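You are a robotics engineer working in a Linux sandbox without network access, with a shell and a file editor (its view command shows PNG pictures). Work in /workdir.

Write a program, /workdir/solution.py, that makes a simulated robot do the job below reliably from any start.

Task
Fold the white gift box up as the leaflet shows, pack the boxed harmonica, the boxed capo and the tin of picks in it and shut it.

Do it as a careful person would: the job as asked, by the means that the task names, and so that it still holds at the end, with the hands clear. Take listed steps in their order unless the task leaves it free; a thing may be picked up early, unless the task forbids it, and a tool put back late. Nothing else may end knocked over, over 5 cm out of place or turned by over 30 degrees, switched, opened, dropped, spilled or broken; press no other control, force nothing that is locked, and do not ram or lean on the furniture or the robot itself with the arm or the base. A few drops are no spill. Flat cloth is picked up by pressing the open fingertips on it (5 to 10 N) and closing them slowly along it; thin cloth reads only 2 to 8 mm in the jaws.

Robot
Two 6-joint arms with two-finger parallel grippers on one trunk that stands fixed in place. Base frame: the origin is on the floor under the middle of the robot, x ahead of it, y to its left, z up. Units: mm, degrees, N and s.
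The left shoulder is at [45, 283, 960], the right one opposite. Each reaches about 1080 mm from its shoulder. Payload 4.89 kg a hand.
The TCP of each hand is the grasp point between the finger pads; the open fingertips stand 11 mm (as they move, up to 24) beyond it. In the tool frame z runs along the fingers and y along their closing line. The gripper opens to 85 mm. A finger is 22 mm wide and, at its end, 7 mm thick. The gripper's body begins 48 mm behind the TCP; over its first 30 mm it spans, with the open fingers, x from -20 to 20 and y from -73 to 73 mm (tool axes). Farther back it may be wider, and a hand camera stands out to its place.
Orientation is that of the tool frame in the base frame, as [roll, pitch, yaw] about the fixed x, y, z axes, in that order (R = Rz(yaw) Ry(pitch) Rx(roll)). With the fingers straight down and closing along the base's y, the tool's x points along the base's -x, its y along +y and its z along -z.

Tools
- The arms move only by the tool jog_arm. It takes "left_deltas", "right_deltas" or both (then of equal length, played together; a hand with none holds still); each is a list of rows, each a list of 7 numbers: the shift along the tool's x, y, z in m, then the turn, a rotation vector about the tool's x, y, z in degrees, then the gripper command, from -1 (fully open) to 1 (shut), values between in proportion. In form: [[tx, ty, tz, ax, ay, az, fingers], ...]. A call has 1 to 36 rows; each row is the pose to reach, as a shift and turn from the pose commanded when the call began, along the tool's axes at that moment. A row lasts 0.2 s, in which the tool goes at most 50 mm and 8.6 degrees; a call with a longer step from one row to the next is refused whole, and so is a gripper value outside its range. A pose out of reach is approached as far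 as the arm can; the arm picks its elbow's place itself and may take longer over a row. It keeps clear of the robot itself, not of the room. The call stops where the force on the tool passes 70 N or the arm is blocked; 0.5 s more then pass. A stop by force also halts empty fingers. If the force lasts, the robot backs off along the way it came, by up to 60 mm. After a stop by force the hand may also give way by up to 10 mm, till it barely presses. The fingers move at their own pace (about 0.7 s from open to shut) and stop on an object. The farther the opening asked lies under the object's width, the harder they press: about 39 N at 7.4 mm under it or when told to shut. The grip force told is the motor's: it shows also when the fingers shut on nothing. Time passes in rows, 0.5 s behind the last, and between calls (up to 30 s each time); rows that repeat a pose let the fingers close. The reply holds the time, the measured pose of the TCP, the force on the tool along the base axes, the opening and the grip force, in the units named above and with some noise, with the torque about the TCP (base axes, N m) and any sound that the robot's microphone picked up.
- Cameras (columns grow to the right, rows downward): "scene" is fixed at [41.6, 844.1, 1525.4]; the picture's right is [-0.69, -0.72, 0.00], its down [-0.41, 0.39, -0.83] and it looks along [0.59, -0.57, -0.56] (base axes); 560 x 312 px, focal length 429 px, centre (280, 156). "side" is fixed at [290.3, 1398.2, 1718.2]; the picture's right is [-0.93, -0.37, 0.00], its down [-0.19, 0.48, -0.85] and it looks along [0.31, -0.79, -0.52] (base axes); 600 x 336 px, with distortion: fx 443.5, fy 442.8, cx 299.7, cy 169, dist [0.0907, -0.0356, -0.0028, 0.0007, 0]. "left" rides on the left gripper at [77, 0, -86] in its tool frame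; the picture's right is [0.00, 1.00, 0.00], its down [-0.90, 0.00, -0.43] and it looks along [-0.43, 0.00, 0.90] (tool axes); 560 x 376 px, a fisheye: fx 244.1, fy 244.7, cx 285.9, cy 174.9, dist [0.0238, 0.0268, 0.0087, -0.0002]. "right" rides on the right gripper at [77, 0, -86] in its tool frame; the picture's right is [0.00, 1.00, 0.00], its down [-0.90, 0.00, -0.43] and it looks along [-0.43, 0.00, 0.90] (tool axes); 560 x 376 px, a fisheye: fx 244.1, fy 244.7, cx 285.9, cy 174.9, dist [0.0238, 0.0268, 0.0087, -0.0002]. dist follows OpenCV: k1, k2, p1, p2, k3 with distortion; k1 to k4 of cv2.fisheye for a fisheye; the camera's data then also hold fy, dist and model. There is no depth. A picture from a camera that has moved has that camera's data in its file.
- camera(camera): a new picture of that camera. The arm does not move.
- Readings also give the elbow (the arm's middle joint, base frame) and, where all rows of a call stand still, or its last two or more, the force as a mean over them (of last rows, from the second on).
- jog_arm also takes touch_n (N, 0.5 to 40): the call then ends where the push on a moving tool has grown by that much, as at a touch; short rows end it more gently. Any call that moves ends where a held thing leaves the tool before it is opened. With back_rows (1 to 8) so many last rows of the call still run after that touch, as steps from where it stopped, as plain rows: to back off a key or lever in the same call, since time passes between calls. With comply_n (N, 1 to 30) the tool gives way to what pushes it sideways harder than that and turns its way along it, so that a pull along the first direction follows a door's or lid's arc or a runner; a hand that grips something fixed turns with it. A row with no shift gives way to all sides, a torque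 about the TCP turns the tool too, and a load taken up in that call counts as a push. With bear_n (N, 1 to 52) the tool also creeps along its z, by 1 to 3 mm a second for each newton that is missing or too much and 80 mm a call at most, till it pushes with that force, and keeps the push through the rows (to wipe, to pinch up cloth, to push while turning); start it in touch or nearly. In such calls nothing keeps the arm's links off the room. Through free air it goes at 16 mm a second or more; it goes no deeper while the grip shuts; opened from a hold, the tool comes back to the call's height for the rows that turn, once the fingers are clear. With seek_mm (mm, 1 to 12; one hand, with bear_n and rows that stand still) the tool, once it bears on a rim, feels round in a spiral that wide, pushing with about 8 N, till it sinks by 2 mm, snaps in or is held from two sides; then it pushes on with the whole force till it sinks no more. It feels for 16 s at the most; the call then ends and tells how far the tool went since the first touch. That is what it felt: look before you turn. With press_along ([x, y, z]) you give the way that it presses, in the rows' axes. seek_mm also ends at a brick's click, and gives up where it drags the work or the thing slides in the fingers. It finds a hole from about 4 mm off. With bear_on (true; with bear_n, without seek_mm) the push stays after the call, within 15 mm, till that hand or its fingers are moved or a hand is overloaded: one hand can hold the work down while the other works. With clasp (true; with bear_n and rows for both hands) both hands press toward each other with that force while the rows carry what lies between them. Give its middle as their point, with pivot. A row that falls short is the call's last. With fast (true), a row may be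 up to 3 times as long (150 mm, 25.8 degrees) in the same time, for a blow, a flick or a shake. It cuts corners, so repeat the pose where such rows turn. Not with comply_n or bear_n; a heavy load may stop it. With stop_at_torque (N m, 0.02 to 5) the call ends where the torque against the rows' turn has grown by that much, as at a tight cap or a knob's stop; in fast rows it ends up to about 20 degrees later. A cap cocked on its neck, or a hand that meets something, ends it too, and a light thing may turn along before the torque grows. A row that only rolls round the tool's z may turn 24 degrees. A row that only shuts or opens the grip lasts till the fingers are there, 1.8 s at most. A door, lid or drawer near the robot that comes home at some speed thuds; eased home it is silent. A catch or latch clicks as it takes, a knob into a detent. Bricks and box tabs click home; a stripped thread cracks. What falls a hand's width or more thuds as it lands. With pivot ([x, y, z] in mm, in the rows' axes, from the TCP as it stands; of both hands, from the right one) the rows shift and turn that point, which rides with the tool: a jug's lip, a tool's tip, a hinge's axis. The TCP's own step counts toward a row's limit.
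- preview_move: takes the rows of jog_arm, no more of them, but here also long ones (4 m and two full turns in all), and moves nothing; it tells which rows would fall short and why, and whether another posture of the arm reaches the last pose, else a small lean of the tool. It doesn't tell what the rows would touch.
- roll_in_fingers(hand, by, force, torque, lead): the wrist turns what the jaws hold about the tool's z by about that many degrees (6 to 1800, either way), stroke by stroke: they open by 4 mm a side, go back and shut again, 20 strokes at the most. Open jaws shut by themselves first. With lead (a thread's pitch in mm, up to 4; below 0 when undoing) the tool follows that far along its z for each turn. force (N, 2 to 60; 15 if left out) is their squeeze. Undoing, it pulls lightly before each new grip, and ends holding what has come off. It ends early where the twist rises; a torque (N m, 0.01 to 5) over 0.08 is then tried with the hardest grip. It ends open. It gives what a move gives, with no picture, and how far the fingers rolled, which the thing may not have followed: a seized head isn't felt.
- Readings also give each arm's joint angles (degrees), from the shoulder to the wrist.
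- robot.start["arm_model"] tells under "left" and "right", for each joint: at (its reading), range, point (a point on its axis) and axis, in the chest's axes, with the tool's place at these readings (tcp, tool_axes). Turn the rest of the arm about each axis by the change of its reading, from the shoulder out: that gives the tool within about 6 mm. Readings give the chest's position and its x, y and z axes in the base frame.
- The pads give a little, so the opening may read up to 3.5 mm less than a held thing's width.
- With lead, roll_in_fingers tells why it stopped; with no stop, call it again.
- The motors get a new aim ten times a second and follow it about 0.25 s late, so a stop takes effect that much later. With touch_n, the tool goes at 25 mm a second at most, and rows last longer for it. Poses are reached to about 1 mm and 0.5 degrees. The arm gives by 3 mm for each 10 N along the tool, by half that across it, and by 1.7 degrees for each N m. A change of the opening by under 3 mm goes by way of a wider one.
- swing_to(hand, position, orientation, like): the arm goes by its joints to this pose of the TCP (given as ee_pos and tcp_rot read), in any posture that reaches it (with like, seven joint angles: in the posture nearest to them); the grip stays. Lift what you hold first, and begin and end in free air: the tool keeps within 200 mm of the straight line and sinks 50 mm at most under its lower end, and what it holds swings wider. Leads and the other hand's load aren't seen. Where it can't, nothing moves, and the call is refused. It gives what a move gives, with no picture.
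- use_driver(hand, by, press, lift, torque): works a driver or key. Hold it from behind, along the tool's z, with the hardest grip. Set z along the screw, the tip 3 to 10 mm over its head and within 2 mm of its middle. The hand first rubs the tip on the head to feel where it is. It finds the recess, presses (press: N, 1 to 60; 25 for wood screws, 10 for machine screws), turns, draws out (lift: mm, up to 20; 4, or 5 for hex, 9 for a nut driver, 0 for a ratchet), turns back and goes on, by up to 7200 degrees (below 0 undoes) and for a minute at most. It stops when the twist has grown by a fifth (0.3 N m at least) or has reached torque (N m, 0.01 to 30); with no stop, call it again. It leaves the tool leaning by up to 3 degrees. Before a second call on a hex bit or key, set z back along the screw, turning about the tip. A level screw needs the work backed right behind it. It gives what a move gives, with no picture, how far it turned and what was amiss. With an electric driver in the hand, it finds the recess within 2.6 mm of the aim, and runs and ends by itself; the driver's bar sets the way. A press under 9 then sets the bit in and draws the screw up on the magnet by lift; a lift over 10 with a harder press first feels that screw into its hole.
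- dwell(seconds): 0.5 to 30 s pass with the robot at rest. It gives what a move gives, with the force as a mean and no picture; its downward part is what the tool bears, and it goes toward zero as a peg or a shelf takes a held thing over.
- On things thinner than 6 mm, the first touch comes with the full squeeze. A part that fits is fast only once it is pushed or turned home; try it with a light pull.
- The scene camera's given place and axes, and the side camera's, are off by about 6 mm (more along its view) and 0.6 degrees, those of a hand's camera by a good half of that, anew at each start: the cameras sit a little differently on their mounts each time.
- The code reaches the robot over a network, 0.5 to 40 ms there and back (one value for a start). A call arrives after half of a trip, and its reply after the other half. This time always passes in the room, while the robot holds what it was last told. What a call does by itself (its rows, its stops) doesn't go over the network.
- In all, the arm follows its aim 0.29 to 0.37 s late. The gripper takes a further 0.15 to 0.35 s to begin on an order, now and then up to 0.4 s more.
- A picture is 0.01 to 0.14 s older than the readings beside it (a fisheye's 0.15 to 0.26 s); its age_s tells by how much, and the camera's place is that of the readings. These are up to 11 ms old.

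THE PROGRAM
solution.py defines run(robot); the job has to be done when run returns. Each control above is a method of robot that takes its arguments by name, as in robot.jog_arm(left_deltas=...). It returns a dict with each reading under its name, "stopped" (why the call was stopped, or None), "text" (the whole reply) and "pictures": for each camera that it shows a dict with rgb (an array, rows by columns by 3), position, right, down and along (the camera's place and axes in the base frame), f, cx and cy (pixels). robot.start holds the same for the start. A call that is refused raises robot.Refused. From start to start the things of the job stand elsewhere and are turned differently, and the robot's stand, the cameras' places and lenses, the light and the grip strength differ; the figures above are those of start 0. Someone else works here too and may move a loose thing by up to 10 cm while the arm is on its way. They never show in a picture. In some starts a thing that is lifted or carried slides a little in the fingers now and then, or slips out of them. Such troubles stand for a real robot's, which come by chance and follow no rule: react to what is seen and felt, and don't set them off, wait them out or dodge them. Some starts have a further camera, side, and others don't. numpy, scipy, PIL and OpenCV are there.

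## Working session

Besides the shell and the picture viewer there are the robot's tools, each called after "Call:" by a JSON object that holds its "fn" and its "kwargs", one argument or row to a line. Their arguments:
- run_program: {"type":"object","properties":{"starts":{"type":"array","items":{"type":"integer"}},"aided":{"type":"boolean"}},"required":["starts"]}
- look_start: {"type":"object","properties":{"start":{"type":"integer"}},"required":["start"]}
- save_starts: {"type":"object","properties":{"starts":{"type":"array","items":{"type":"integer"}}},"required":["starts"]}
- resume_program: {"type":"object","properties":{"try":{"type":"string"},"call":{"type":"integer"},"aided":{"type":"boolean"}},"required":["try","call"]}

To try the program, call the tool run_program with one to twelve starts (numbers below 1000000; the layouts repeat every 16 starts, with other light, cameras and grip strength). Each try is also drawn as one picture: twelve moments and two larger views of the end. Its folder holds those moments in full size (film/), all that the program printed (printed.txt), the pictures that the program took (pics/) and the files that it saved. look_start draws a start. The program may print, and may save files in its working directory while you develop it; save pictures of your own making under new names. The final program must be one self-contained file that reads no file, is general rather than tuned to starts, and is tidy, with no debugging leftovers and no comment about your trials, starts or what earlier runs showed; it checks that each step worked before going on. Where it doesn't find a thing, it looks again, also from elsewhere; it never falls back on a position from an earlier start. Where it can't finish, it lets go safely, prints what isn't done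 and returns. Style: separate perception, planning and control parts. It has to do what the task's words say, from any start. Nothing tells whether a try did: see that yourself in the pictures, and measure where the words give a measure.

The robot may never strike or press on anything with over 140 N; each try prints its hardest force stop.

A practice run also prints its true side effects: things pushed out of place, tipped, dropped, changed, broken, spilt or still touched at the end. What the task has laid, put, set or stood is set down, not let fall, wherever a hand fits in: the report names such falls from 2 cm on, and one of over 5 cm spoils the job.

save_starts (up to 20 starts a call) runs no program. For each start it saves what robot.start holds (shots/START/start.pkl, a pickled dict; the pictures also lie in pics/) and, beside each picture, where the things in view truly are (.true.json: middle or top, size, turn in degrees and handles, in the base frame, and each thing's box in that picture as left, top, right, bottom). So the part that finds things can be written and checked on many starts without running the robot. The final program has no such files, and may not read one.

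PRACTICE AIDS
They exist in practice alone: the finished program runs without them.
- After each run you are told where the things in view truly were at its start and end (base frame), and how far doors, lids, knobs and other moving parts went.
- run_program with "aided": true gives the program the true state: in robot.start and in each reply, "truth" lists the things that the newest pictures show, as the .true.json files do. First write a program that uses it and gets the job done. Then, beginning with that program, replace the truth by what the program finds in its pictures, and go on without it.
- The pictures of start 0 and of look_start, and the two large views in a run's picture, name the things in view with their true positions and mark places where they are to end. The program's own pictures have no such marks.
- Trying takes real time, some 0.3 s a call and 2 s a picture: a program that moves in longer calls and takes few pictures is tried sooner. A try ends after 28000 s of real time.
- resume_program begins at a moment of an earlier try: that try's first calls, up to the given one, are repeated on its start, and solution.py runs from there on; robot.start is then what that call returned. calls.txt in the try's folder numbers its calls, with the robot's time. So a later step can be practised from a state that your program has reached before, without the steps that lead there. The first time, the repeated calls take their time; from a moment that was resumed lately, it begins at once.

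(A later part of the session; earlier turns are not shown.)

```bash
cd /workdir && cat dev/parts/30_planning.py dev/parts/40_hands.py dev/parts/45_bench.py
```

```text
# ---------------------------------------------------------------------------- planning

TIP = 24  # from the TCP to the end of the shut fingers
FINGER = 11  # half of a finger's width
PAD_GIVE = 0.9  # by which a fingertip sinks in at a light touch
FULL_OPENING = 85
EDGE_TO_MIDDLE = 95  # so that the near side and wing overhang the table and can be lifted from below
WORK_ROOM = ((30, -232, 386), (180, -150, 300))  # half width, front and back of what the fingers need
PACKED_AT = {TIN: (19, 45), HARMONICA: (-27, 0), CAPO: (25, -28)}


def attitude(yaw=0, x=0, y=0):
    """Fingers down and turned by yaw, then leaned about x and about y."""
    return turn(y * Y) @ turn(x * X) @ turn(yaw * UP) @ DOWN


def lengthwise(hand, lean=0):
    """Fingers closing across the box, with the camera and any lean toward the arm's own side."""
    return attitude(-90 * SIDE_OF[hand], -lean * SIDE_OF[hand])


def heading(axes):
    """The yaw of an attitude."""
    return np.degrees(np.arctan2(-axes[1, 0], -axes[0, 0]))


def spare_reach(hand, tip, axes):
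    """How much farther the arm could stretch at this pose in the base frame."""
    side, fingers = SIDE_OF[hand], axes[:, 2]
    wrist = tip - 266 * fingers - vec(60, 420 * side, 960)
    heading = np.degrees(np.arctan2(wrist[1], wrist[0]) + side * np.arcsin(134 / np.hypot(*wrist[:2])))
    ahead = vec(cos(heading), sin(heading), 0)
    wrist = wrist - 100 * unit(np.cross(fingers, np.cross(UP, ahead)))
    return 817 - np.hypot(wrist @ ahead, wrist[2])


def lean_to_reach(hand, frame, tip, axes):
    """By how much the fingers have to point away from the robot for the arm to get there."""
    return next((lean for lean in range(30)
                 if spare_reach(hand, frame.to_base(tip), turn(-lean * Y) @ frame.axes @ axes) > 10), 30)


def within_reach(hand, frame, tip, axes):
    return frame.axes.T @ turn(-lean_to_reach(hand, frame, tip, axes) * Y) @ frame.axes @ axes


def against(point, normal, axes):
    """Where the tip is when the shut fingers just touch a face at this point."""
    corners = np.array([(x, side * y, z) for x in (-FINGER, FINGER) for side in (-1, 1)
                        for y, z in ((6.5, 0), (11, -6))]) @ axes.T
    heights = corners @ normal
    weights = np.exp(heights.min() - heights)
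    contact = weights @ corners / weights.sum()
    return point - contact + normal * (contact @ normal - heights.min())


def behind(box, name, reach, axes):
    """The pose at which the shut fingers touch a panel's outside."""
    point, _, inside = box.spot(name, reach)
    return against(point - CARD / 2 * inside, -inside, axes), axes


def finger_length(opening):
    """How far the fingers end beyond the TCP."""
    return 11 + 57 * (np.sqrt(1 - (opening / 114 - 0.1045) ** 2) - 0.766)


def length_of(name):
    panel = PANELS[name]
    return max((np.array(panel.outline) - panel.crease) @ panel.outward)


def bending_tip(name, angle, slant):
    """Where a finger that leans out by slant has to be to hold a panel of the flat blank at this angle."""
    crease, out, _ = Box(Frame()).spot(name, 0)
    way, outside = out * cos(angle) + UP * sin(angle), out * sin(angle) - UP * cos(angle)
    shaft, face = out * sin(slant) + UP * cos(slant), out * cos(slant) - UP * sin(slant)
    if angle <= 90 - slant:
        corner = crease + (length_of(name) - 1.5) * way + CARD / 2 * outside - 10 * shaft
    else:
        corner = crease + (length_of(name) - 9) * way + CARD / 2 * outside + UP
    tip = corner + FINGER * face
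    return tip if slant > 20 else np.maximum(tip, vec(-np.inf, -np.inf, 4.4))


def ear_tip(side, end, angle, axes):
    """Where the fingers have to be to hold the ear of a standing side at this angle."""
    way, outside = vec(-side * sin(angle), end * cos(angle), 0), vec(side * cos(angle), end * sin(angle), 0)
    girth = np.abs(outside @ axes) @ vec(FINGER, 8.5, 0)
    return vec(81.5 * side, 83 * end, 7.5) + 34 * way + (CARD / 2 + girth) * outside


def front_angles(wall, roll):
    """The front wall at this angle, with the inner wall rolled by that much over its two creases."""
    return {"front wall": wall, "wall top": 0.55 * roll, "inner wall": 0.45 * roll}


def rolling_pad(box, wall, roll):
    """Where the end of an upright finger has to be to hold the front like that."""
    box = box.with_angles(front_angles(wall, roll))
    if wall + roll > 90:
        return behind(box, "inner wall", 36, DOWN)[0]
    edge, _, inside = box.spot("inner wall", 48)
    return np.maximum(edge - CARD / 2 * inside - vec(0, 11, 18), vec(-np.inf, -np.inf, 1.5))


def pad_at(end, point, opening, axes=DOWN):
    """The pose of the hand whose finger toward the box's front or back ends at this point."""
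    return point + axes @ vec(0, -end * opening / 2, TIP - finger_length(opening)), axes, opening


def straddling(box, lid, opening=80):
    """The open hand across the back corner: one finger behind the back wall, the other on the lid."""
    lower = vec(0, 86.5 + CARD / 2, 37)
    crease, way, inside = box.with_angles({"back wall": 90, "lid": lid}).spot("lid", 0)
    gap = crease - CARD / 2 * inside - lower
    across = gap + way * (np.sqrt((gap @ way) ** 2 - gap @ gap + opening ** 2) - gap @ way)
    axes = attitude(x=-np.degrees(np.arctan2(across[2], -across[1])))
    return lower + across / 2 + axes[:, 2] * (TIP - finger_length(opening)), axes, opening


def frames_between(start, end, count):
    return [start.moved(*share * (end.origin - start.origin)[:2], share * wrap(end.yaw - start.yaw))
            for share in np.linspace(0, 1, count)]


def is_square(frame, goal):
    return abs(frame.x - goal.x) < 3.5 and abs(frame.yaw) < 1.2


def strokes(start, goal):
    """Where the pushes end that take the flat blank to its goal: one runs along it, one squares it."""
    middle = start.to_base(MIDDLE)
    squared = Frame(goal.x, middle[1] + (goal.x - middle[0]) * np.tan(np.radians(start.yaw / 2)) - MIDDLE[1], goal.z)
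    shift = start.axes[:2, 1] * (goal.y - squared.y)
    if np.linalg.norm(shift) < 9:
        return [] if is_square(start, goal) else [squared]
    if is_square(start, goal):
        return [start.moved(*shift)]
    return [start.moved(*shift), goal] if middle[0] + shift[0] > goal.x - 25 else [squared, goal]


def pushers(start, end):
    """For each hand that takes part in a stroke, where its tip touches the blank's rim, and the way out there."""
    x, y, _ = start.from_base(end.origin)
    if abs(x) < 0.1 and start.yaw == end.yaw:
        return {"right": (vec(0, -202.5, 0), -Y)} if y > 0 else {"left": (vec(0, 353.5, 0), Y)}
    rims = {}
    for hand, (half_width, along) in zip(HANDS, ((121, 237), (132.7, -55))):
        way = (end.to_base(along * Y) - start.to_base(along * Y)) @ (start.axes + end.axes)[:, 0]
        side = FAR if way < 0 else NEAR
        rims[hand] = vec(side * (half_width + FINGER), along, 0), side * X
    return rims


def footprint(sighting, beside, ahead):
    """Points that cover an item's foot and a margin beside it and off its ends."""
    half_width, half_length = sighting.size[0] / 2 + beside, sighting.size[1] / 2 + ahead
    points = level_grid(np.linspace(-half_width, half_width, 7), np.linspace(-half_length, half_length, 11), 0)
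    return sighting.frame.to_base(points.reshape(-1, 3))


def in_the_way(points, start, end):
    """For each point, whether the blank passes over it on its way or the fingers need that place."""
    x, y, _ = end.from_base(points).T
    needed = [(np.abs(x) < half_width) & (front < y) & (y < back) for half_width, front, back in WORK_ROOM]
    ends = strokes(start, end)
    for before, after in zip([start, *ends], ends):
        fingers = [tip + 5 * out for tip, out in pushers(before, after).values()]
        for frame in frames_between(before, after, 8):
            local = frame.from_base(points)
            needed += [BLANK.panel_at(local) >= 0, *(np.abs(local - tip)[:, :2].max(axis=1) < 18 for tip in fingers)]
    return np.any(needed, axis=0)


def items_in_the_way(places, start, end):
    return [item for item, place in places.items() if in_the_way(footprint(place, 8, 8), start, end).any()]


def choose_work_place(table, edge, blank, places):
    """Squarely at the table's edge, clear of other things, and where the fewest items have to give way."""
    others = table.things_besides(places.values(), edge)

    def cost(frame):
        return 3 * in_the_way(others, blank, frame).sum() + 100 * len(items_in_the_way(places, blank, frame)) + abs(frame.y + 80)

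    return min((Frame(edge + EDGE_TO_MIDDLE, y, blank.z) for y in range(-115, -49, 5)), key=cost)


def choose_aside(hand, place, room, start, end):
    """The nearest bare spot within reach where an item is out of the way."""
    shifts = level_grid(*[np.arange(-200, 201, 10)] * 2, 0).reshape(-1, 3)
    for shift in sorted(shifts, key=np.linalg.norm):
        aside = Sighting(place.frame.moved(*shift[:2]), place.size)
        if (room(footprint(aside, 20, 8)).min() > 4 and not in_the_way(footprint(aside, 18, 18), start, end).any()
                and lean_to_reach(hand, aside.frame, 6 * UP, DOWN) < 4):
            return aside
    return None


def is_in_box(place, box):
    return bool((np.abs(box.frame.from_base(place.frame.origin)[:2]) < 85).all())


def lies_well(place, box):
    """Whether an item is on the box's floor and clear of the wings' way down."""
    return bool((np.abs(box.frame.from_base(place.corners())) < (72, 77, 48)).all())


def hand_for(place, box):
    return "left" if box.frame.from_base(place.frame.origin)[1] > 90 else "right"


def choose_grip(hand, place, room):
    """The item's frame and size as the hand takes it: the fingers close along that frame's x."""
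    width, length, _ = place.size
    turns = (0, 90) if width == length else (0,)
    frame = max((place.frame.moved(yaw=more) for more in turns),
                key=lambda frame: min(room(frame.to_base(np.outer((-1, 1), X) * (width / 2 + 14))).min(), 20))
    middle = 45 * SIDE_OF[hand]
    return Sighting(frame.moved(yaw=middle + wrap(frame.yaw - middle, 180) - frame.yaw), place.size)


def lid_summit(box):
    """The highest point of the lid with its wings and flap."""
    points = box.place(BLANK.panel, BLANK.point)
    return points[points[:, 2].argmax()]


# ---------------------------------------------------------------------------- control

TRIES = 4
ROW_TIME = 0.2
ROWS_PER_CALL = 36
ROW_TURN = 8.3


class Hands:
    """Leads the fingertips along paths and reads what they feel.

    A path is a list of (tip, axes) or (tip, axes, opening) in some frame. The tip is where the
    fingers end when they are shut.
    """

    def __init__(self, robot):
        self.robot = robot
        self.reading = robot.start
        self.aim = {hand: self.pose(hand) for hand in HANDS}
        self.opening = {hand: min(self.width(hand), FULL_OPENING) for hand in HANDS}
        self.bearing = {}  # the force with which a hand keeps pressing down
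        self.clicks = 0

    def pose(self, hand, frame=Frame()):
        axes = Rotation.from_euler("xyz", self.reading[f"{hand}_tcp_rot"], degrees=True).as_matrix()
        tip = self.reading[f"{hand}_ee_pos"] + TIP * axes[:, 2]
        return frame.from_base(tip), frame.axes.T @ axes

    def tip(self, hand, frame=Frame()):
        return self.pose(hand, frame)[0]

    def force(self, hand, frame=Frame()):
        force = self.reading.get(f"{hand}_mean force", self.reading[f"{hand}_wrist_force"])
        return np.asarray(force) @ frame.axes

    def width(self, hand):
        return self.reading[f"{hand}_gripper_width"]

    def move(self, hand, frame, path, **options):
        return self.move_together(frame, {hand: path}, **options)

    def move_together(self, frame, paths, speed=200, rest=0, carrying=False, **feel):
        """Play the paths side by side, then rest for some rows. True unless a force or a lost load ended them."""
        self.bearing = {hand: force for hand, force in self.bearing.items() if hand not in paths}
        steps = self._steps(frame, paths, speed * ROW_TIME)
        steps += steps[-1:] * rest
        overloads = 0
        while steps:
            stopped = self._play(steps[:ROWS_PER_CALL], feel)
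            if not stopped:
                steps = steps[ROWS_PER_CALL:]
                continue
            if "limit" in stopped:
                overloads += 1
                self._press_again()
                is_harmless = overloads == 1 and not any(f"{hand} hand" in stopped for hand in paths)
            else:
                is_harmless = "left the tool" in stopped and not carrying  # only card that slid off the fingers
            if not is_harmless:
                return False
            played = re.search(r"in row (\d+)", stopped)
            steps = steps[int(played[1]) if played else ROWS_PER_CALL:] or steps[-1:]
            steps = self._steps(Frame(), {hand: [step[hand] for step in steps] for hand in paths}, 1.1 * speed * ROW_TIME)
        return True

    def stay(self, hand, rows=3, opening=None, **feel):
        """Keep the pose, to feel the mean force or to work the fingers."""
        opening = self.opening[hand] if opening is None else opening
        return self.move(hand, Frame(), [(*self.aim[hand], opening)], rest=rows - 1, **feel)

    def bear_on(self, hand, force):
        """Press straight down, and keep pressing until this hand is moved again."""
        self.stay(hand, 17, bear_n=force, bear_on=True, press_along=(-self.aim[hand][1][2]).tolist())
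        self.bearing[hand] = force

    def wait(self, seconds):
        while seconds > 0:
            self._take(self.robot.dwell(seconds=float(np.clip(seconds, 0.5, 30))))
            seconds -= 30

    def _play(self, steps, feel):
        """Send the steps as one call. Gives why it was stopped, if it was."""
        rows = {f"{hand}_deltas": [self._row(hand, *step[hand]) for step in steps] for hand in steps[0]}
        self._take(self.robot.jog_arm(**rows, **feel))
        stopped = self.reading["stopped"]
        for hand, (tip, axes, opening) in steps[-1].items():
            self.aim[hand] = self.pose(hand) if stopped or "bear_n" in feel else (tip, axes)
            self.opening[hand] = opening
        self._trust_free_hands()
        return stopped

    def _press_again(self):
        """An overload of either hand ends a lasting push."""
        for hand, force in list(self.bearing.items()):
            self.aim[hand] = self.pose(hand)
            self.bear_on(hand, force)

    def _take(self, reading):
        self.reading = reading
        self.clicks += sum(line.count("click") for line in reading["text"].splitlines() if line.startswith("heard"))

    def _trust_free_hands(self):
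        """A hand that nothing pushes is where it was told to be, whatever the bookkeeping says."""
        for hand in HANDS:
            force = np.linalg.norm(self.force(hand))
            if force < 2.5 and np.linalg.norm(self.tip(hand) - self.aim[hand][0]) > 1 + force:
                self.aim[hand] = self.pose(hand)

    def _steps(self, frame, paths, stride):
        now = {hand: (*self.aim[hand], self.opening[hand]) for hand in paths}
        steps = []
        for index in range(max(map(len, paths.values()))):
            goal = {}
            for hand, path in paths.items():
                tip, axes, *opening = path[min(index, len(path) - 1)]
                goal[hand] = (frame.to_base(tip), frame.axes @ axes, opening[0] if opening else now[hand][2])
            shift = {hand: goal[hand][0] - now[hand][0] for hand in paths}
            twist = {hand: turn_between(now[hand][1], goal[hand][1]) for hand in paths}
            count = 1 + int(max(max(np.linalg.norm(shift[hand]) / stride, np.linalg.norm(twist[hand]) / ROW_TURN)
                                for hand in paths))
            for share in np.arange(1, count + 1) / count:
                steps.append({hand: (now[hand][0] + share * shift[hand], now[hand][1] @ turn(share * twist[hand]),
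                                     goal[hand][2]) for hand in paths})
            now = goal
        return steps

    def _row(self, hand, tip, axes, opening):
        tip0, axes0 = self.aim[hand]
        shift = (tip - TIP * axes[:, 2] - tip0 + TIP * axes0[:, 2]) @ axes0
        fingers = np.clip(1 - 2 * opening / FULL_OPENING, -1, 1)
        return [float(value) for value in (*shift / 1000, *turn_between(axes0, axes), fingers)]


class Bench:
    """The hands, the eyes and what is known of the things, with the moves that all steps share.

    Poses are in the box frame unless another frame is given.
    """

    def __init__(self, robot):
        self.hands, self.eyes = Hands(robot), Eyes(robot)
        self.box = self.table = self.holder = None
        self.places = {}

    def angle(self, name):
        return self.box.angles.get(name, 0)

    def tip(self, hand):
        return self.hands.tip(hand, self.box.frame)

    def force(self, hand):
        return self.hands.force(hand, self.box.frame)

    def go(self, hand, path, **options):
        return self.hands.move(hand, self.box.frame, path, **options)

    def reachable(self, hand, tip, axes, *opening):
        return (tip, within_reach(hand, self.box.frame, tip, axes), *opening)

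    def clear_height(self, hand):
        """A height at which the fingertips pass over what stands on this hand's side."""
        return max(110, lid_summit(self.box)[2] + 30) if hand == "left" else 110

    def make_room(self, hand, y):
        """Take the other hand away from where this one is going, unless it is holding the box."""
        other = HANDS[1 - HANDS.index(hand)]
        if other != self.holder and SIDE_OF[other] * (self.tip(other)[1] - y) < 150:
            self.travel(other, vec(0, y + 190 * SIDE_OF[other], max(160, self.clear_height(other))), lengthwise(other), FULL_OPENING)

    def travel(self, hand, tip, axes, opening, height=None, frame=None):
        """Go up, across and down to a pose through free air."""
        if frame:
            tip, axes = self.box.frame.from_base(frame.to_base(tip)), self.box.frame.axes.T @ frame.axes @ axes
        self.make_room(hand, tip[1])
        height = height or self.clear_height(hand)
        start, start_axes = self.hands.pose(hand, self.box.frame)
        up, over = (vec(*point[:2], max(point[2], height)) for point in (start, tip))
        path = [self.reachable(hand, up, start_axes), self.reachable(hand, over, axes, opening), self.reachable(hand, tip, axes)]
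        if abs(heading(axes) - heading(start_axes)) > 120:
            path.insert(1, self.reachable(hand, (up + over) / 2, attitude((heading(axes) + heading(start_axes)) / 2)))
        if not self.go(hand, path, rest=1):
            raise Unfinished(f"the {hand} hand met something on its way")

    def touch_down(self, hand, point, axes):
        """Lower the shut fingers onto a point. Gives by how much they stopped above it."""
        resting = against(point, UP, axes)[2]
        above = np.inf
        for _ in range(TRIES):
            self.go(hand, [(vec(*point[:2], resting - 6), axes)], speed=20, touch_n=3)
            before, above = above, self.tip(hand)[2] - resting
            if above < 1.5 or before - above < 0.7:
                break
        return above

    def hold(self, hand, point, force, lean=30, above=26):
        """Pin the box down with the shut fingers; the push stays while the other hand works."""
        for _ in range(TRIES):
            self.let_go()
            axes = within_reach(hand, self.box.frame, point, lengthwise(hand, lean))
            self.travel(hand, point + above * UP, axes, 0)
            self.holder = hand
            if abs(self.touch_down(hand, point, axes)) < 4.5:
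                self.hands.bear_on(hand, force)
                if self.force(hand)[2] > 0.6 * force:
                    return
            self.let_go()
            self.look(hand, point[1])
        raise Unfinished("the box cannot be held down")

    def let_go(self, rise=45, speed=200):
        if self.holder:
            tip, axes = self.hands.pose(self.holder)
            self.hands.move(self.holder, Frame(), [(tip + rise * UP, axes)], speed=speed, rest=1)
            self.hands.aim[self.holder] = self.hands.pose(self.holder)
            self.holder = None

    def look(self, hand, y, ranges=None):
        """Look down on the box and bring its place and the angles in ranges up to date."""
        height = max(160, self.clear_height(hand))
        for x, back, up in ((0, 0, 0), (-40, 0, 25), (0, 50, 50)):
            self.travel(hand, vec(x, y + back * SIDE_OF[hand], height + up), lengthwise(hand), FULL_OPENING)
            if self.glance(ranges):
                return
        raise Unfinished("the box cannot be made out")

    def glance(self, ranges=None, share=0):
        """Bring the box up to date from where the raised hands are. False if it does not show well enough."""
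        pictures = [self.eyes.take(hand) for hand in HANDS if self.tip(hand)[2] > 120]
        for span in (0, 36, 110):
            fit = track_box(self.box, pictures, ranges or {}, span)
            if fit.is_good and fit.share > share:
                self.box = fit.box
                return True
        return False
```

```bash
cd /workdir && cat dev/parts/55_folding.py dev/parts/60_packing.py
```

```text
# ---------------------------------------------------------------------------- the job: folding

VIEWPOINT = {"near side": -60, "far side": -60, "near wing": 290, "far wing": 290, "flap": 230}
SPLAY = -17  # the ears bend outward when their side is folded right over
SAG = 6  # the back wall's crease gives under the weight of the box
LID_RAISED = {"back wall": (0, 50)}


def lift_edge(bench, hand, name, length, axes, push):
    """Catch a flat panel's cut edge with a fingertip and raise it, pushing toward its crease all the way."""
    crease, out, _ = Box(Frame()).spot(name, 0)
    start = (crease + (length + FINGER + 5) * out) * (1, 1, 0)
    bench.travel(hand, start + 12 * UP, axes, 0)
    if bench.touch_down(hand, start, axes) > 1.5:
        return False

    def felt_at(tip, angle):
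        bench.go(hand, [(tip, axes)], rest=3)
        return bench.force(hand) @ radial(angle)

    def radial(angle):
        return out * cos(angle) + UP * sin(angle)

    tip = first = start + bench.tip(hand)[2] * UP - (5 + 0.3 * push) * out
    felt = felt_at(tip, 0)
    for step in range(4):
        if felt > push - 1.5 or (step == 2 and felt < 2):
            break
        tip = first = tip - 0.4 * (push - felt) * out
        felt = felt_at(tip, 0)
    angles = (0, 3, 7, 12, 18, 24, 30, 37, 44)
    for before, angle in zip(angles, angles[1:]):
        if felt < 2:
            break
        tip = tip + length * (radial(angle) - radial(before)) - np.clip(0.3 * (push - felt), -1, 2) * radial(angle)
        felt = felt_at(tip, angle)
    clear = (0.45 * push + 7) * out
    bench.go(hand, [(tip + clear, axes), (first + clear + 10 * UP, axes)] if felt >= 2 else [(tip + clear + 20 * UP, axes)])
    return felt >= 2


def fold_panel(bench, hand, name, top, seconds, enough, push):
    """Fold a panel of the flat blank over to top and keep it there, so that it springs back to stand."""
    out = Box(Frame()).spot(name, 0)[1]
    side, sideways = out[0], -20 * SIDE_OF[hand]
    far_lean = max(5, lean_to_reach(hand, bench.box.frame, bending_tip(name, 0, 0) + 15 * out, attitude(x=sideways)))

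    def pose(angle):
        if not side:
            return bending_tip(name, angle, 0), lengthwise(hand)
        lean = np.interp(angle, (40, 90), (35, 0)) if side == NEAR else np.interp(angle, (60, 120), (far_lean, 5))
        return bending_tip(name, angle, -side * lean), attitude(x=sideways, y=-lean)

    for _ in range(TRIES + 1):
        can_get_under = side == NEAR or bench.angle(name) > 25
        if can_get_under or lift_edge(bench, hand, name, length_of(name), pose(0)[1], push) or bench.angle(name) > 12:
            angles = np.append(np.arange(max(bench.angle(name) - 35, 0), top, 10), top)
            tip, axes = pose(angles[0])
            if np.linalg.norm(bench.tip(hand) - tip) > 40:
                bench.travel(hand, tip + 14 * out, axes, 0)
            if bench.go(hand, [(tip + 5 * out, axes), *map(pose, angles)], rest=4):
                bench.hands.wait(seconds)
            bench.go(hand, [pose(angle) for angle in range(top - 10, 59, -10)])
        bench.box = bench.box.with_angles({ear: SPLAY for ear, panel in PANELS.items() if panel.parent == name})
        bench.look(hand, VIEWPOINT[name], {name: (0, 110)})
        if bench.angle(name) >= enough:
            return
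    raise Unfinished(f"the {name} does not stay up")


def fold_sides(bench):
    for side in (NEAR, FAR):
        fold_panel(bench, "right", paired("side", side), top=156, seconds=60, enough=86, push=16)


def fold_ear(bench, hand, side, end):
    """Sweep the ear of a standing side far into the box, so that it springs back to square."""
    name, upright = ear_of(side, end), attitude(x=-24 * end, y=-4 * side)

    def pose(angle):
        axes = within_reach(hand, bench.box.frame, ear_tip(side, end, angle, upright), upright)
        return ear_tip(side, end, angle, axes), axes

    for attempt in range(TRIES):
        beside = bench.reachable(hand, vec(132 * side, 108 * end, 10), upright)
        bench.travel(hand, beside[0] + 50 * UP, beside[1], 0)
        bench.go(hand, [beside], touch_n=8)
        if bench.tip(hand)[2] < 14:
            bench.go(hand, [pose(angle) for angle in np.linspace(-20, 160, 12)], rest=4 + 10 * attempt)
            bench.go(hand, [pose(angle) for angle in np.linspace(160, 62, 6)])
        bench.look(hand, 80 * end, {name: (-30, 110)})
        if bench.angle(name) >= 75:
            return
    raise Unfinished(f"the {name} does not stay in")


def fold_front_ears(bench):
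    for side in (FAR, NEAR):
        fold_ear(bench, "right", side, FRONT)


def roll_over(bench, hand, opening):
    """Bring the flat front wall up and the inner wall over the ears, with a finger on either side."""
    def pad(wall, roll, opening):
        return pad_at(BACK, rolling_pad(bench.box, wall, roll), opening)

    if not lift_edge(bench, hand, "wall top", 55.5, lengthwise(hand), 13):
        return False
    bench.go(hand, [pad_at(BACK, vec(0, y, z), 0) for y, z in ((-216, 30), (-216, 12), (-212, 1.5))])
    bench.go(hand, [pad(*front, 0) for front in ((3, 18), (8, 28), (12, 40), (15, 50), (18, 60), (22, 68), (30, 72), (40, 75))])
    bench.go(hand, [pad(40, 75, opening)], rest=3)
    return bench.go(hand, [pad(*front, opening) for front in ((50, 78), (60, 81), (70, 84), (78, 87), (85, 90))], rest=3)


def push_upright(bench, hand, opening):
    """Stand a front wall that has sprung back up again; the leaning hand keeps one finger over the inner wall."""
    top = bench.box.spot("wall top", 0)[0][1]

    def pad(y, z, lean):
        return pad_at(FRONT, vec(0, y, z), opening, attitude(x=lean))

    bench.travel(hand, *pad(top - 22, 55, 35))
    return bench.go(hand, [pad(top - 14, 33, 35), pad(-105, 36, 35), pad(-89, 42, 25), pad(-89, 46, 10)], speed=60, rest=3)


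def fold_inner_wall(bench, hand, opening):
    """Close the fingers bit by bit: the outer one backs the front wall, the inner one's end bends the inner wall down."""
    bench.go(hand, [pad_at(BACK, vec(0, -45, z), opening) for z in (52, 44, 36)], rest=3)
    wide = np.inf
    for _ in range(5 * TRIES):
        before, wide = wide, bench.hands.width(hand)
        if wide < 14 or bench.force(hand)[2] > 25:
            return wide < 14
        z = 57 - np.sqrt(max(43 ** 2 - (wide - 9.5) ** 2, 0)) - TIP + finger_length(wide)
        if wide < 24 and before - wide < 2.5:  # the tabs rub on the floor
            z = min(bench.tip(hand)[2] + 3, 26)
        tip = vec(0, -88.3 + (wide - 3.5) / 2, z)
        bench.go(hand, [(tip, DOWN), (tip, DOWN, max(min(wide - 7, bench.hands.opening[hand]), 3))], rest=1)
    return False


def press_tabs_home(bench, hand):
    """Lean the hand so that its palm bears on the wall's top, while its pinch brings the tabs over their slots."""
    leaning = attitude(y=-45)

    def at(z, *opening, rest=3):
        bench.go(hand, [(vec(0, -83, z), leaning, *opening)], rest=rest)

    for opening in (3, 14):
        bench.go(hand, [(vec(0, -83, 12), DOWN), (vec(0, -83, 12), DOWN, opening)], rest=2)
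    bench.go(hand, [(vec(0, -83, 24), attitude(y=-10)), (vec(0, -83, 26), leaning)], rest=1)
    for loose, tight in ((8.5, 3), (6, 1), (10, 5)):
        at(17, rest=1)
        at(17, loose, rest=1)
        for z in range(13, -16, -4):
            at(z)
            if bench.hands.clicks < 2 and bench.force(hand)[2] > 29 and bench.hands.opening[hand] == loose:
                at(z, tight)
            if bench.hands.clicks >= 2 or bench.force(hand)[2] > 50:
                break
        at(14, rest=0)
        if bench.hands.clicks:
            return
        at(14, 14, rest=1)


def lock_front(bench):
    """Stand the front wall up and roll the inner wall over the ears until its tabs click into the floor."""
    for attempt in range(TRIES + 1):
        bench.hands.clicks = 0
        if attempt:
            bench.hold("left", vec(0, 30, CARD), 45, lean=35)
        if (push_upright if bench.angle("front wall") > 25 else roll_over)(bench, "right", 44):
            if fold_inner_wall(bench, "right", 44):
                press_tabs_home(bench, "right")
            tip, axes = bench.hands.pose("right", bench.box.frame)
            bench.hands.stay("right", 2, opening=max(bench.hands.width("right") + 4, 30))
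            bench.go("right", [(vec(*tip[:2], 90), axes)])
            bench.box = bench.box.with_angles(LATCHED if bench.hands.clicks else front_angles(52, 108))
        bench.look("right", -80, {"front wall": (0, 96)})
        if bench.hands.clicks and bench.angle("front wall") > 70:
            bench.box = bench.box.with_angles(LATCHED)
            return
    raise Unfinished("the tabs of the front wall do not catch")


def fold_back_ears(bench):
    bench.hold("right", vec(0, -25, CARD), 25)
    for side in (NEAR, FAR):
        fold_ear(bench, "left", side, BACK)


def raise_back_wall(bench):
    """Swing the lid upright by the wing that overhangs the table's edge; it springs back part of the way."""
    axes, under = attitude(x=-20, y=-50), bending_tip("near wing", 0, 50)
    crease = Box(Frame()).spot("back wall", 0)[0]

    def pose(angle, inward):
        return crease + turn(angle * X) @ (under - crease) + inward * X, axes

    for _ in range(TRIES):
        angles = np.arange(max(bench.angle("back wall") - 12, 0), 106, 7)
        bench.travel("left", *pose(angles[0], -16), 0)
        bench.go("left", [pose(angle, min(angle, 14)) for angle in angles], speed=100, rest=3)
        bench.go("left", [pose(angle, inward) for angle, inward in ((90, 14), (70, 14), (50, 14), (35, 14), (20, 14), (20, -25))])
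        bench.box = bench.box.with_angles({"back wall": 31})
        bench.look("left", 330, LID_RAISED)
        if bench.angle("back wall") >= 25:
            return
    raise Unfinished("the back wall does not come up")


def fold_wings_and_flap(bench):
    """They only give to a fingertip while the lid is pinned to the table, which rocks the front of the box up."""
    bench.hold("right", vec(0, 170, CARD), 45, lean=22, above=80)
    bench.box = bench.box.with_angles({"floor": bench.angle("back wall") - SAG, "back wall": 0})
    bench.look("left", 290)
    for side in (NEAR, FAR):
        fold_panel(bench, "left", paired("wing", side), top=170, seconds=2, enough=87, push=14)
    fold_panel(bench, "left", "flap", top=132, seconds=0, enough=56, push=14)
    bench.travel("left", vec(0, 330, 200), lengthwise("left"), FULL_OPENING)
    bench.let_go(rise=110, speed=50)
    bench.box = bench.box.with_angles({"floor": 0, "back wall": bench.angle("floor")})
    bench.look("left", 330, LID_RAISED)


# ---------------------------------------------------------------------------- the job: packing


class NoGrip(Unfinished):
    """The fingers do not get hold of an item."""


def search(bench, item):
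    """Look for an item in the box and over the table on either side of it."""
    middle = bench.box.frame
    spots = [(0, 420), (0, -420), (0, -20), (-70, 360), (-70, -360), (80, 330), (80, -330), (0, 520), (0, -520)]
    side = np.sign(bench.places[item].frame.y) if item in bench.places else 1
    for x, y in sorted(spots, key=lambda spot: side * spot[1] < -20):
        hand = "left" if y > 0 else "right"
        tip = vec(min(middle.x, 780) + x, y, middle.z + max(bench.clear_height("left"), 200))
        bench.travel(hand, tip, DOWN, FULL_OPENING, frame=Frame())
        if sighting := find_item(bench.eyes.take(hand), item, middle.z):
            return sighting
    raise Unfinished(f"the {item.name} is not to be seen")


def room_around(bench, item):
    return bench.table.room_without([bench.places[item]], [place for other, place in bench.places.items() if other != item])


def close_in(bench, item):
    """Bring an open hand just over the item and see that it still lies there. Gives the hand and the grip."""
    for attempt in range(2 * TRIES):
        hand, room = hand_for(bench.places[item], bench.box), room_around(bench, item)
        grip = choose_grip(hand, bench.places[item], room)
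        bench.travel(hand, vec(25 * (attempt % 2), -45 * SIDE_OF[hand], 110), lengthwise(hand), FULL_OPENING, frame=grip.frame)
        seen = find_item(bench.eyes.take(hand), item, bench.box.frame.z)
        if seen is None:
            bench.places[item] = search(bench, item)
            continue
        bench.places[item], grip = seen, choose_grip(hand, seen, room)
        if hand_for(seen, bench.box) != hand:
            continue
        above, slack = (70, 7) if is_in_box(seen, bench.box) else (grip.size[2] + 25, 18)
        bench.travel(hand, above * UP, lengthwise(hand), min(grip.size[0] + slack, FULL_OPENING), 110, grip.frame)
        again = find_item(bench.eyes.take(hand), item, bench.box.frame.z)
        if again is None and attempt > 0 or again and np.linalg.norm(again.frame.origin - seen.frame.origin) < 5:
            return hand, grip
        bench.places[item] = again or seen
    raise NoGrip(f"the {item.name} cannot be made out from close by")


def pick_up(bench, item):
    """Gives the hand that has the item, the grip, and the hand's pose in the grip's frame."""
    for attempt in range(TRIES):
        hand, grip = close_in(bench, item)
        axes = within_reach(hand, grip.frame, 5 * UP, lengthwise(hand))
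        lowest = abs(axes[2, 1]) * (grip.size[0] / 2 + 15) + abs(axes[2, 0]) * FINGER
        tip = vec(0, (0, 0, 0.35, -0.35)[attempt] * grip.size[1], 4 + lowest + CARD * is_in_box(grip, bench.box))
        bench.hands.move(hand, grip.frame, [(vec(*tip[:2], bench.hands.tip(hand, grip.frame)[2]), axes), (tip, axes)], touch_n=8)
        if bench.hands.tip(hand, grip.frame)[2] < tip[2] + 4:
            bench.hands.stay(hand, 2, opening=0)
            if -5 < bench.hands.width(hand) - grip.size[0] < 2:
                bench.table.forget(bench.places[item])
                return hand, grip, (tip, axes)
            bench.hands.stay(hand, 2, opening=min(grip.size[0] + 24, FULL_OPENING))
    raise NoGrip(f"the {item.name} cannot be picked up")


def carry(bench, hand, grip, frame, path):
    """True if the item is still in the fingers at the end of the path."""
    path = [(tip, within_reach(hand, frame, tip, axes)) for tip, axes in path]
    return bench.hands.move(hand, frame, path, speed=150, rest=1, carrying=True) and bench.hands.width(hand) > grip.size[0] - 8


def set_down(bench, hand, grip, frame, tip, axes):
    """Lower the item till it touches and let go of it, unless it has landed on something."""
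    axes = within_reach(hand, frame, tip, axes)
    for force in (4, 8, 12):
        bench.hands.move(hand, frame, [(tip - 3 * UP, axes)], touch_n=force)
        above = bench.hands.tip(hand, frame)[2] - tip[2]
        if above < 4:
            break
    if above < 14:
        bench.hands.stay(hand, 2, opening=min(grip.size[0] + 12, FULL_OPENING))
    return above < 14


def move_aside(bench, item, goal):
    """Move an item to a bare spot where neither the blank nor the fingers will meet it."""
    for _ in range(TRIES):
        hand, grip, (tip, axes) = pick_up(bench, item)
        aside = choose_aside(hand, grip, room_around(bench, item), bench.box.frame, goal) or grip
        shift = grip.frame.from_base(aside.frame.origin)
        lift = 14 * UP if np.linalg.norm(shift) < 70 else 30 * UP
        if carry(bench, hand, grip, grip.frame, [(tip + lift, axes), (tip + lift + shift, axes)]):
            set_down(bench, hand, grip, aside.frame, tip, axes)
        bench.hands.stay(hand, 2, opening=min(grip.size[0] + 12, FULL_OPENING))
        bench.travel(hand, vec(0, -45 * SIDE_OF[hand], 110), lengthwise(hand), FULL_OPENING, frame=aside.frame)
        bench.places[item] = find_item(bench.eyes.take(hand), item, goal.z) or search(bench, item)
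        if item not in items_in_the_way(bench.places, bench.box.frame, goal):
            return
    raise Unfinished(f"the {item.name} cannot be moved out of the way")


def bring_to_box(bench, item, look_again):
    """Pick an item up and set it down in its place in the box. False if it slipped out on the way."""
    bench.make_room(hand_for(bench.places[item], bench.box), 0)
    hand, grip, (tip, axes) = pick_up(bench, item)
    bench.make_room(hand, 0)
    height = bench.clear_height(hand) if hand == "left" else 80
    is_held = carry(bench, hand, grip, grip.frame, [(vec(*tip[:2], height), axes)])
    if is_held:
        if look_again:  # an item that fell on the lid has tipped the box or bent the back wall down
            bench.glance(LID_RAISED)
        frame, level = bench.box.frame, lengthwise(hand) @ turn(-np.degrees(np.arcsin(axes[2, 0])) * Y)
        end = vec(*PACKED_AT[item], CARD + 4) + tip[1] * Y
        path = [bench.hands.pose(hand, frame), (vec(*end[:2], 75), level)]
        if hand == "left":
            path.insert(1, (vec(end[0], lid_summit(bench.box)[1] - 70, height), level))
        is_held = carry(bench, hand, grip, frame, path[1:])
        if is_held and not set_down(bench, hand, grip, frame, end, level):
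            carry(bench, hand, grip, frame, path[::-1])
            set_down(bench, hand, grip, grip.frame, tip, axes)
    bench.hands.stay(hand, 2, opening=min(grip.size[0] + 12, FULL_OPENING))
    if hand == "left":
        bench.travel(hand, vec(0, 330, height), lengthwise(hand), FULL_OPENING)
    return is_held


def pack(bench, item):
    """Bring an item into the box and see that it lies there. One that has fallen in is set down anew if it can be."""
    for attempt in range(TRIES):
        try:
            is_set_down = bring_to_box(bench, item, look_again=attempt > 0)
        except NoGrip:
            if lies_well(bench.places[item], bench.box):
                return
            raise
        if is_set_down:
            bench.look("right", -60)
            bench.places[item] = find_item(bench.eyes.take("right"), item, bench.box.frame.z + CARD) or search(bench, item)
            if lies_well(bench.places[item], bench.box):
                return
        else:
            bench.places[item] = search(bench, item)
    raise Unfinished(f"the {item.name} does not get into the box")


def pack_items(bench):
    bench.let_go()
    bench.look("right", -60)
    for item in ITEMS:
        pack(bench, item)
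```

```bash
cd /workdir && ls runs | tail -15; ls runs/079_start66 runs/079_start66/film; cat runs/079_start66/printed.txt; cat runs/079_start66/calls.txt | sed -n 1,400p | cut -c1-200 | tail -150
```

```text
077_start1090
077_start1091
078_start1004
079_start63
079_start64
079_start65
079_start66
079_start67
079_start68
079_start69
079_start70
079_start71
079_start72
079_start73
079_start74
runs/079_start66:
calls.txt
film
film.png
pics
printed.txt
solution.py

runs/079_start66/film:
00_0s.png
01_19s.png
02_42s.png
03_64s.png
04_84s.png
05_131s.png
06_193s.png
07_270s.png
08_319s.png
09_375s.png
10_463s.png
11_523s.png
Stopped: the tabs of the front wall do not catch. Not done: the front wall, the back ears, the back wall, the wings and the flap, packing, shutting the lid.
86 270.2 s jog_arm
87 272.0 s jog_arm
88 276.0 s jog_arm
89 276.0 s camera
90 280.0 s jog_arm
91 282.6 s jog_arm
92 286.4 s jog_arm
93 288.2 s jog_arm
94 292.2 s jog_arm
95 292.2 s camera
96 294.9 s jog_arm
97 296.6 s jog_arm
98 298.0 s jog_arm
99 299.4 s jog_arm
100 300.8 s jog_arm
101 302.2 s jog_arm
102 303.6 s jog_arm
103 305.0 s jog_arm
104 306.4 s jog_arm
105 307.8 s jog_arm
106 309.2 s jog_arm
107 310.2 s jog_arm
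108 313.5 s jog_arm
109 315.7 s jog_arm
110 317.1 s jog_arm
111 319.3 s jog_arm
112 321.1 s jog_arm
113 322.7 s jog_arm
114 324.3 s jog_arm
115 325.9 s jog_arm
116 327.5 s jog_arm
117 329.1 s jog_arm
118 330.8 s jog_arm
119 332.6 s jog_arm
120 334.8 s jog_arm
121 335.8 s jog_arm
122 337.0 s jog_arm
123 338.4 s jog_arm
124 339.8 s jog_arm
125 341.2 s jog_arm
126 342.6 s jog_arm
127 344.0 s jog_arm
128 345.4 s jog_arm
129 347.2 s jog_arm
130 348.7 s jog_arm
131 350.1 s jog_arm
132 351.3 s jog_arm
133 352.2 s jog_arm
134 353.6 s jog_arm
135 354.6 s jog_arm
136 356.0 s jog_arm
137 357.4 s jog_arm
138 358.9 s jog_arm
139 360.3 s jog_arm
140 361.7 s jog_arm
141 363.1 s jog_arm
142 364.5 s jog_arm
143 366.3 s jog_arm
144 367.7 s jog_arm
145 369.1 s jog_arm
146 369.9 s jog_arm
147 371.9 s jog_arm
148 373.0 s jog_arm
149 374.0 s jog_arm
150 375.4 s jog_arm
151 376.8 s jog_arm
152 378.2 s jog_arm
153 379.6 s jog_arm
154 381.0 s jog_arm
155 382.4 s jog_arm
156 384.2 s jog_arm
157 385.6 s jog_arm
158 387.1 s jog_arm
159 388.2 s jog_arm
160 389.1 s jog_arm
161 390.5 s jog_arm
162 391.9 s jog_arm
163 392.9 s jog_arm
164 396.5 s jog_arm
165 396.5 s camera
166 398.0 s jog_arm
167 400.5 s jog_arm
168 402.7 s jog_arm
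169 404.6 s jog_arm
170 408.6 s jog_arm
171 411.5 s jog_arm
172 413.1 s jog_arm
173 414.5 s jog_arm
174 415.9 s jog_arm
175 417.4 s jog_arm
176 418.8 s jog_arm
177 420.2 s jog_arm
178 421.6 s jog_arm
179 423.0 s jog_arm
180 424.4 s jog_arm
181 425.2 s jog_arm
182 427.4 s jog_arm
183 427.4 s camera
184 429.0 s jog_arm
185 431.4 s jog_arm
186 433.5 s jog_arm
187 435.5 s jog_arm
188 439.5 s jog_arm
189 443.0 s jog_arm
190 444.6 s jog_arm
191 446.0 s jog_arm
192 447.4 s jog_arm
193 448.8 s jog_arm
194 450.2 s jog_arm
195 451.6 s jog_arm
196 453.0 s jog_arm
197 454.4 s jog_arm
198 455.8 s jog_arm
199 456.6 s jog_arm
200 459.1 s jog_arm
201 459.1 s camera
202 460.8 s jog_arm
203 463.2 s jog_arm
204 465.2 s jog_arm
205 467.2 s jog_arm
206 471.2 s jog_arm
207 474.1 s jog_arm
208 475.7 s jog_arm
209 477.1 s jog_arm
210 478.6 s jog_arm
211 480.0 s jog_arm
212 480.9 s jog_arm
213 483.3 s jog_arm
214 483.4 s camera
215 485.0 s jog_arm
216 487.5 s jog_arm
217 489.5 s jog_arm
218 491.5 s jog_arm
219 495.5 s jog_arm
220 498.3 s jog_arm
221 500.0 s jog_arm
222 501.4 s jog_arm
223 502.9 s jog_arm
224 504.3 s jog_arm
225 505.7 s jog_arm
226 507.1 s jog_arm
227 508.5 s jog_arm
228 509.9 s jog_arm
229 511.3 s jog_arm
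230 512.2 s jog_arm
231 514.4 s jog_arm
232 514.4 s camera
233 516.0 s jog_arm
234 520.1 s jog_arm
235 522.7 s jog_arm
```

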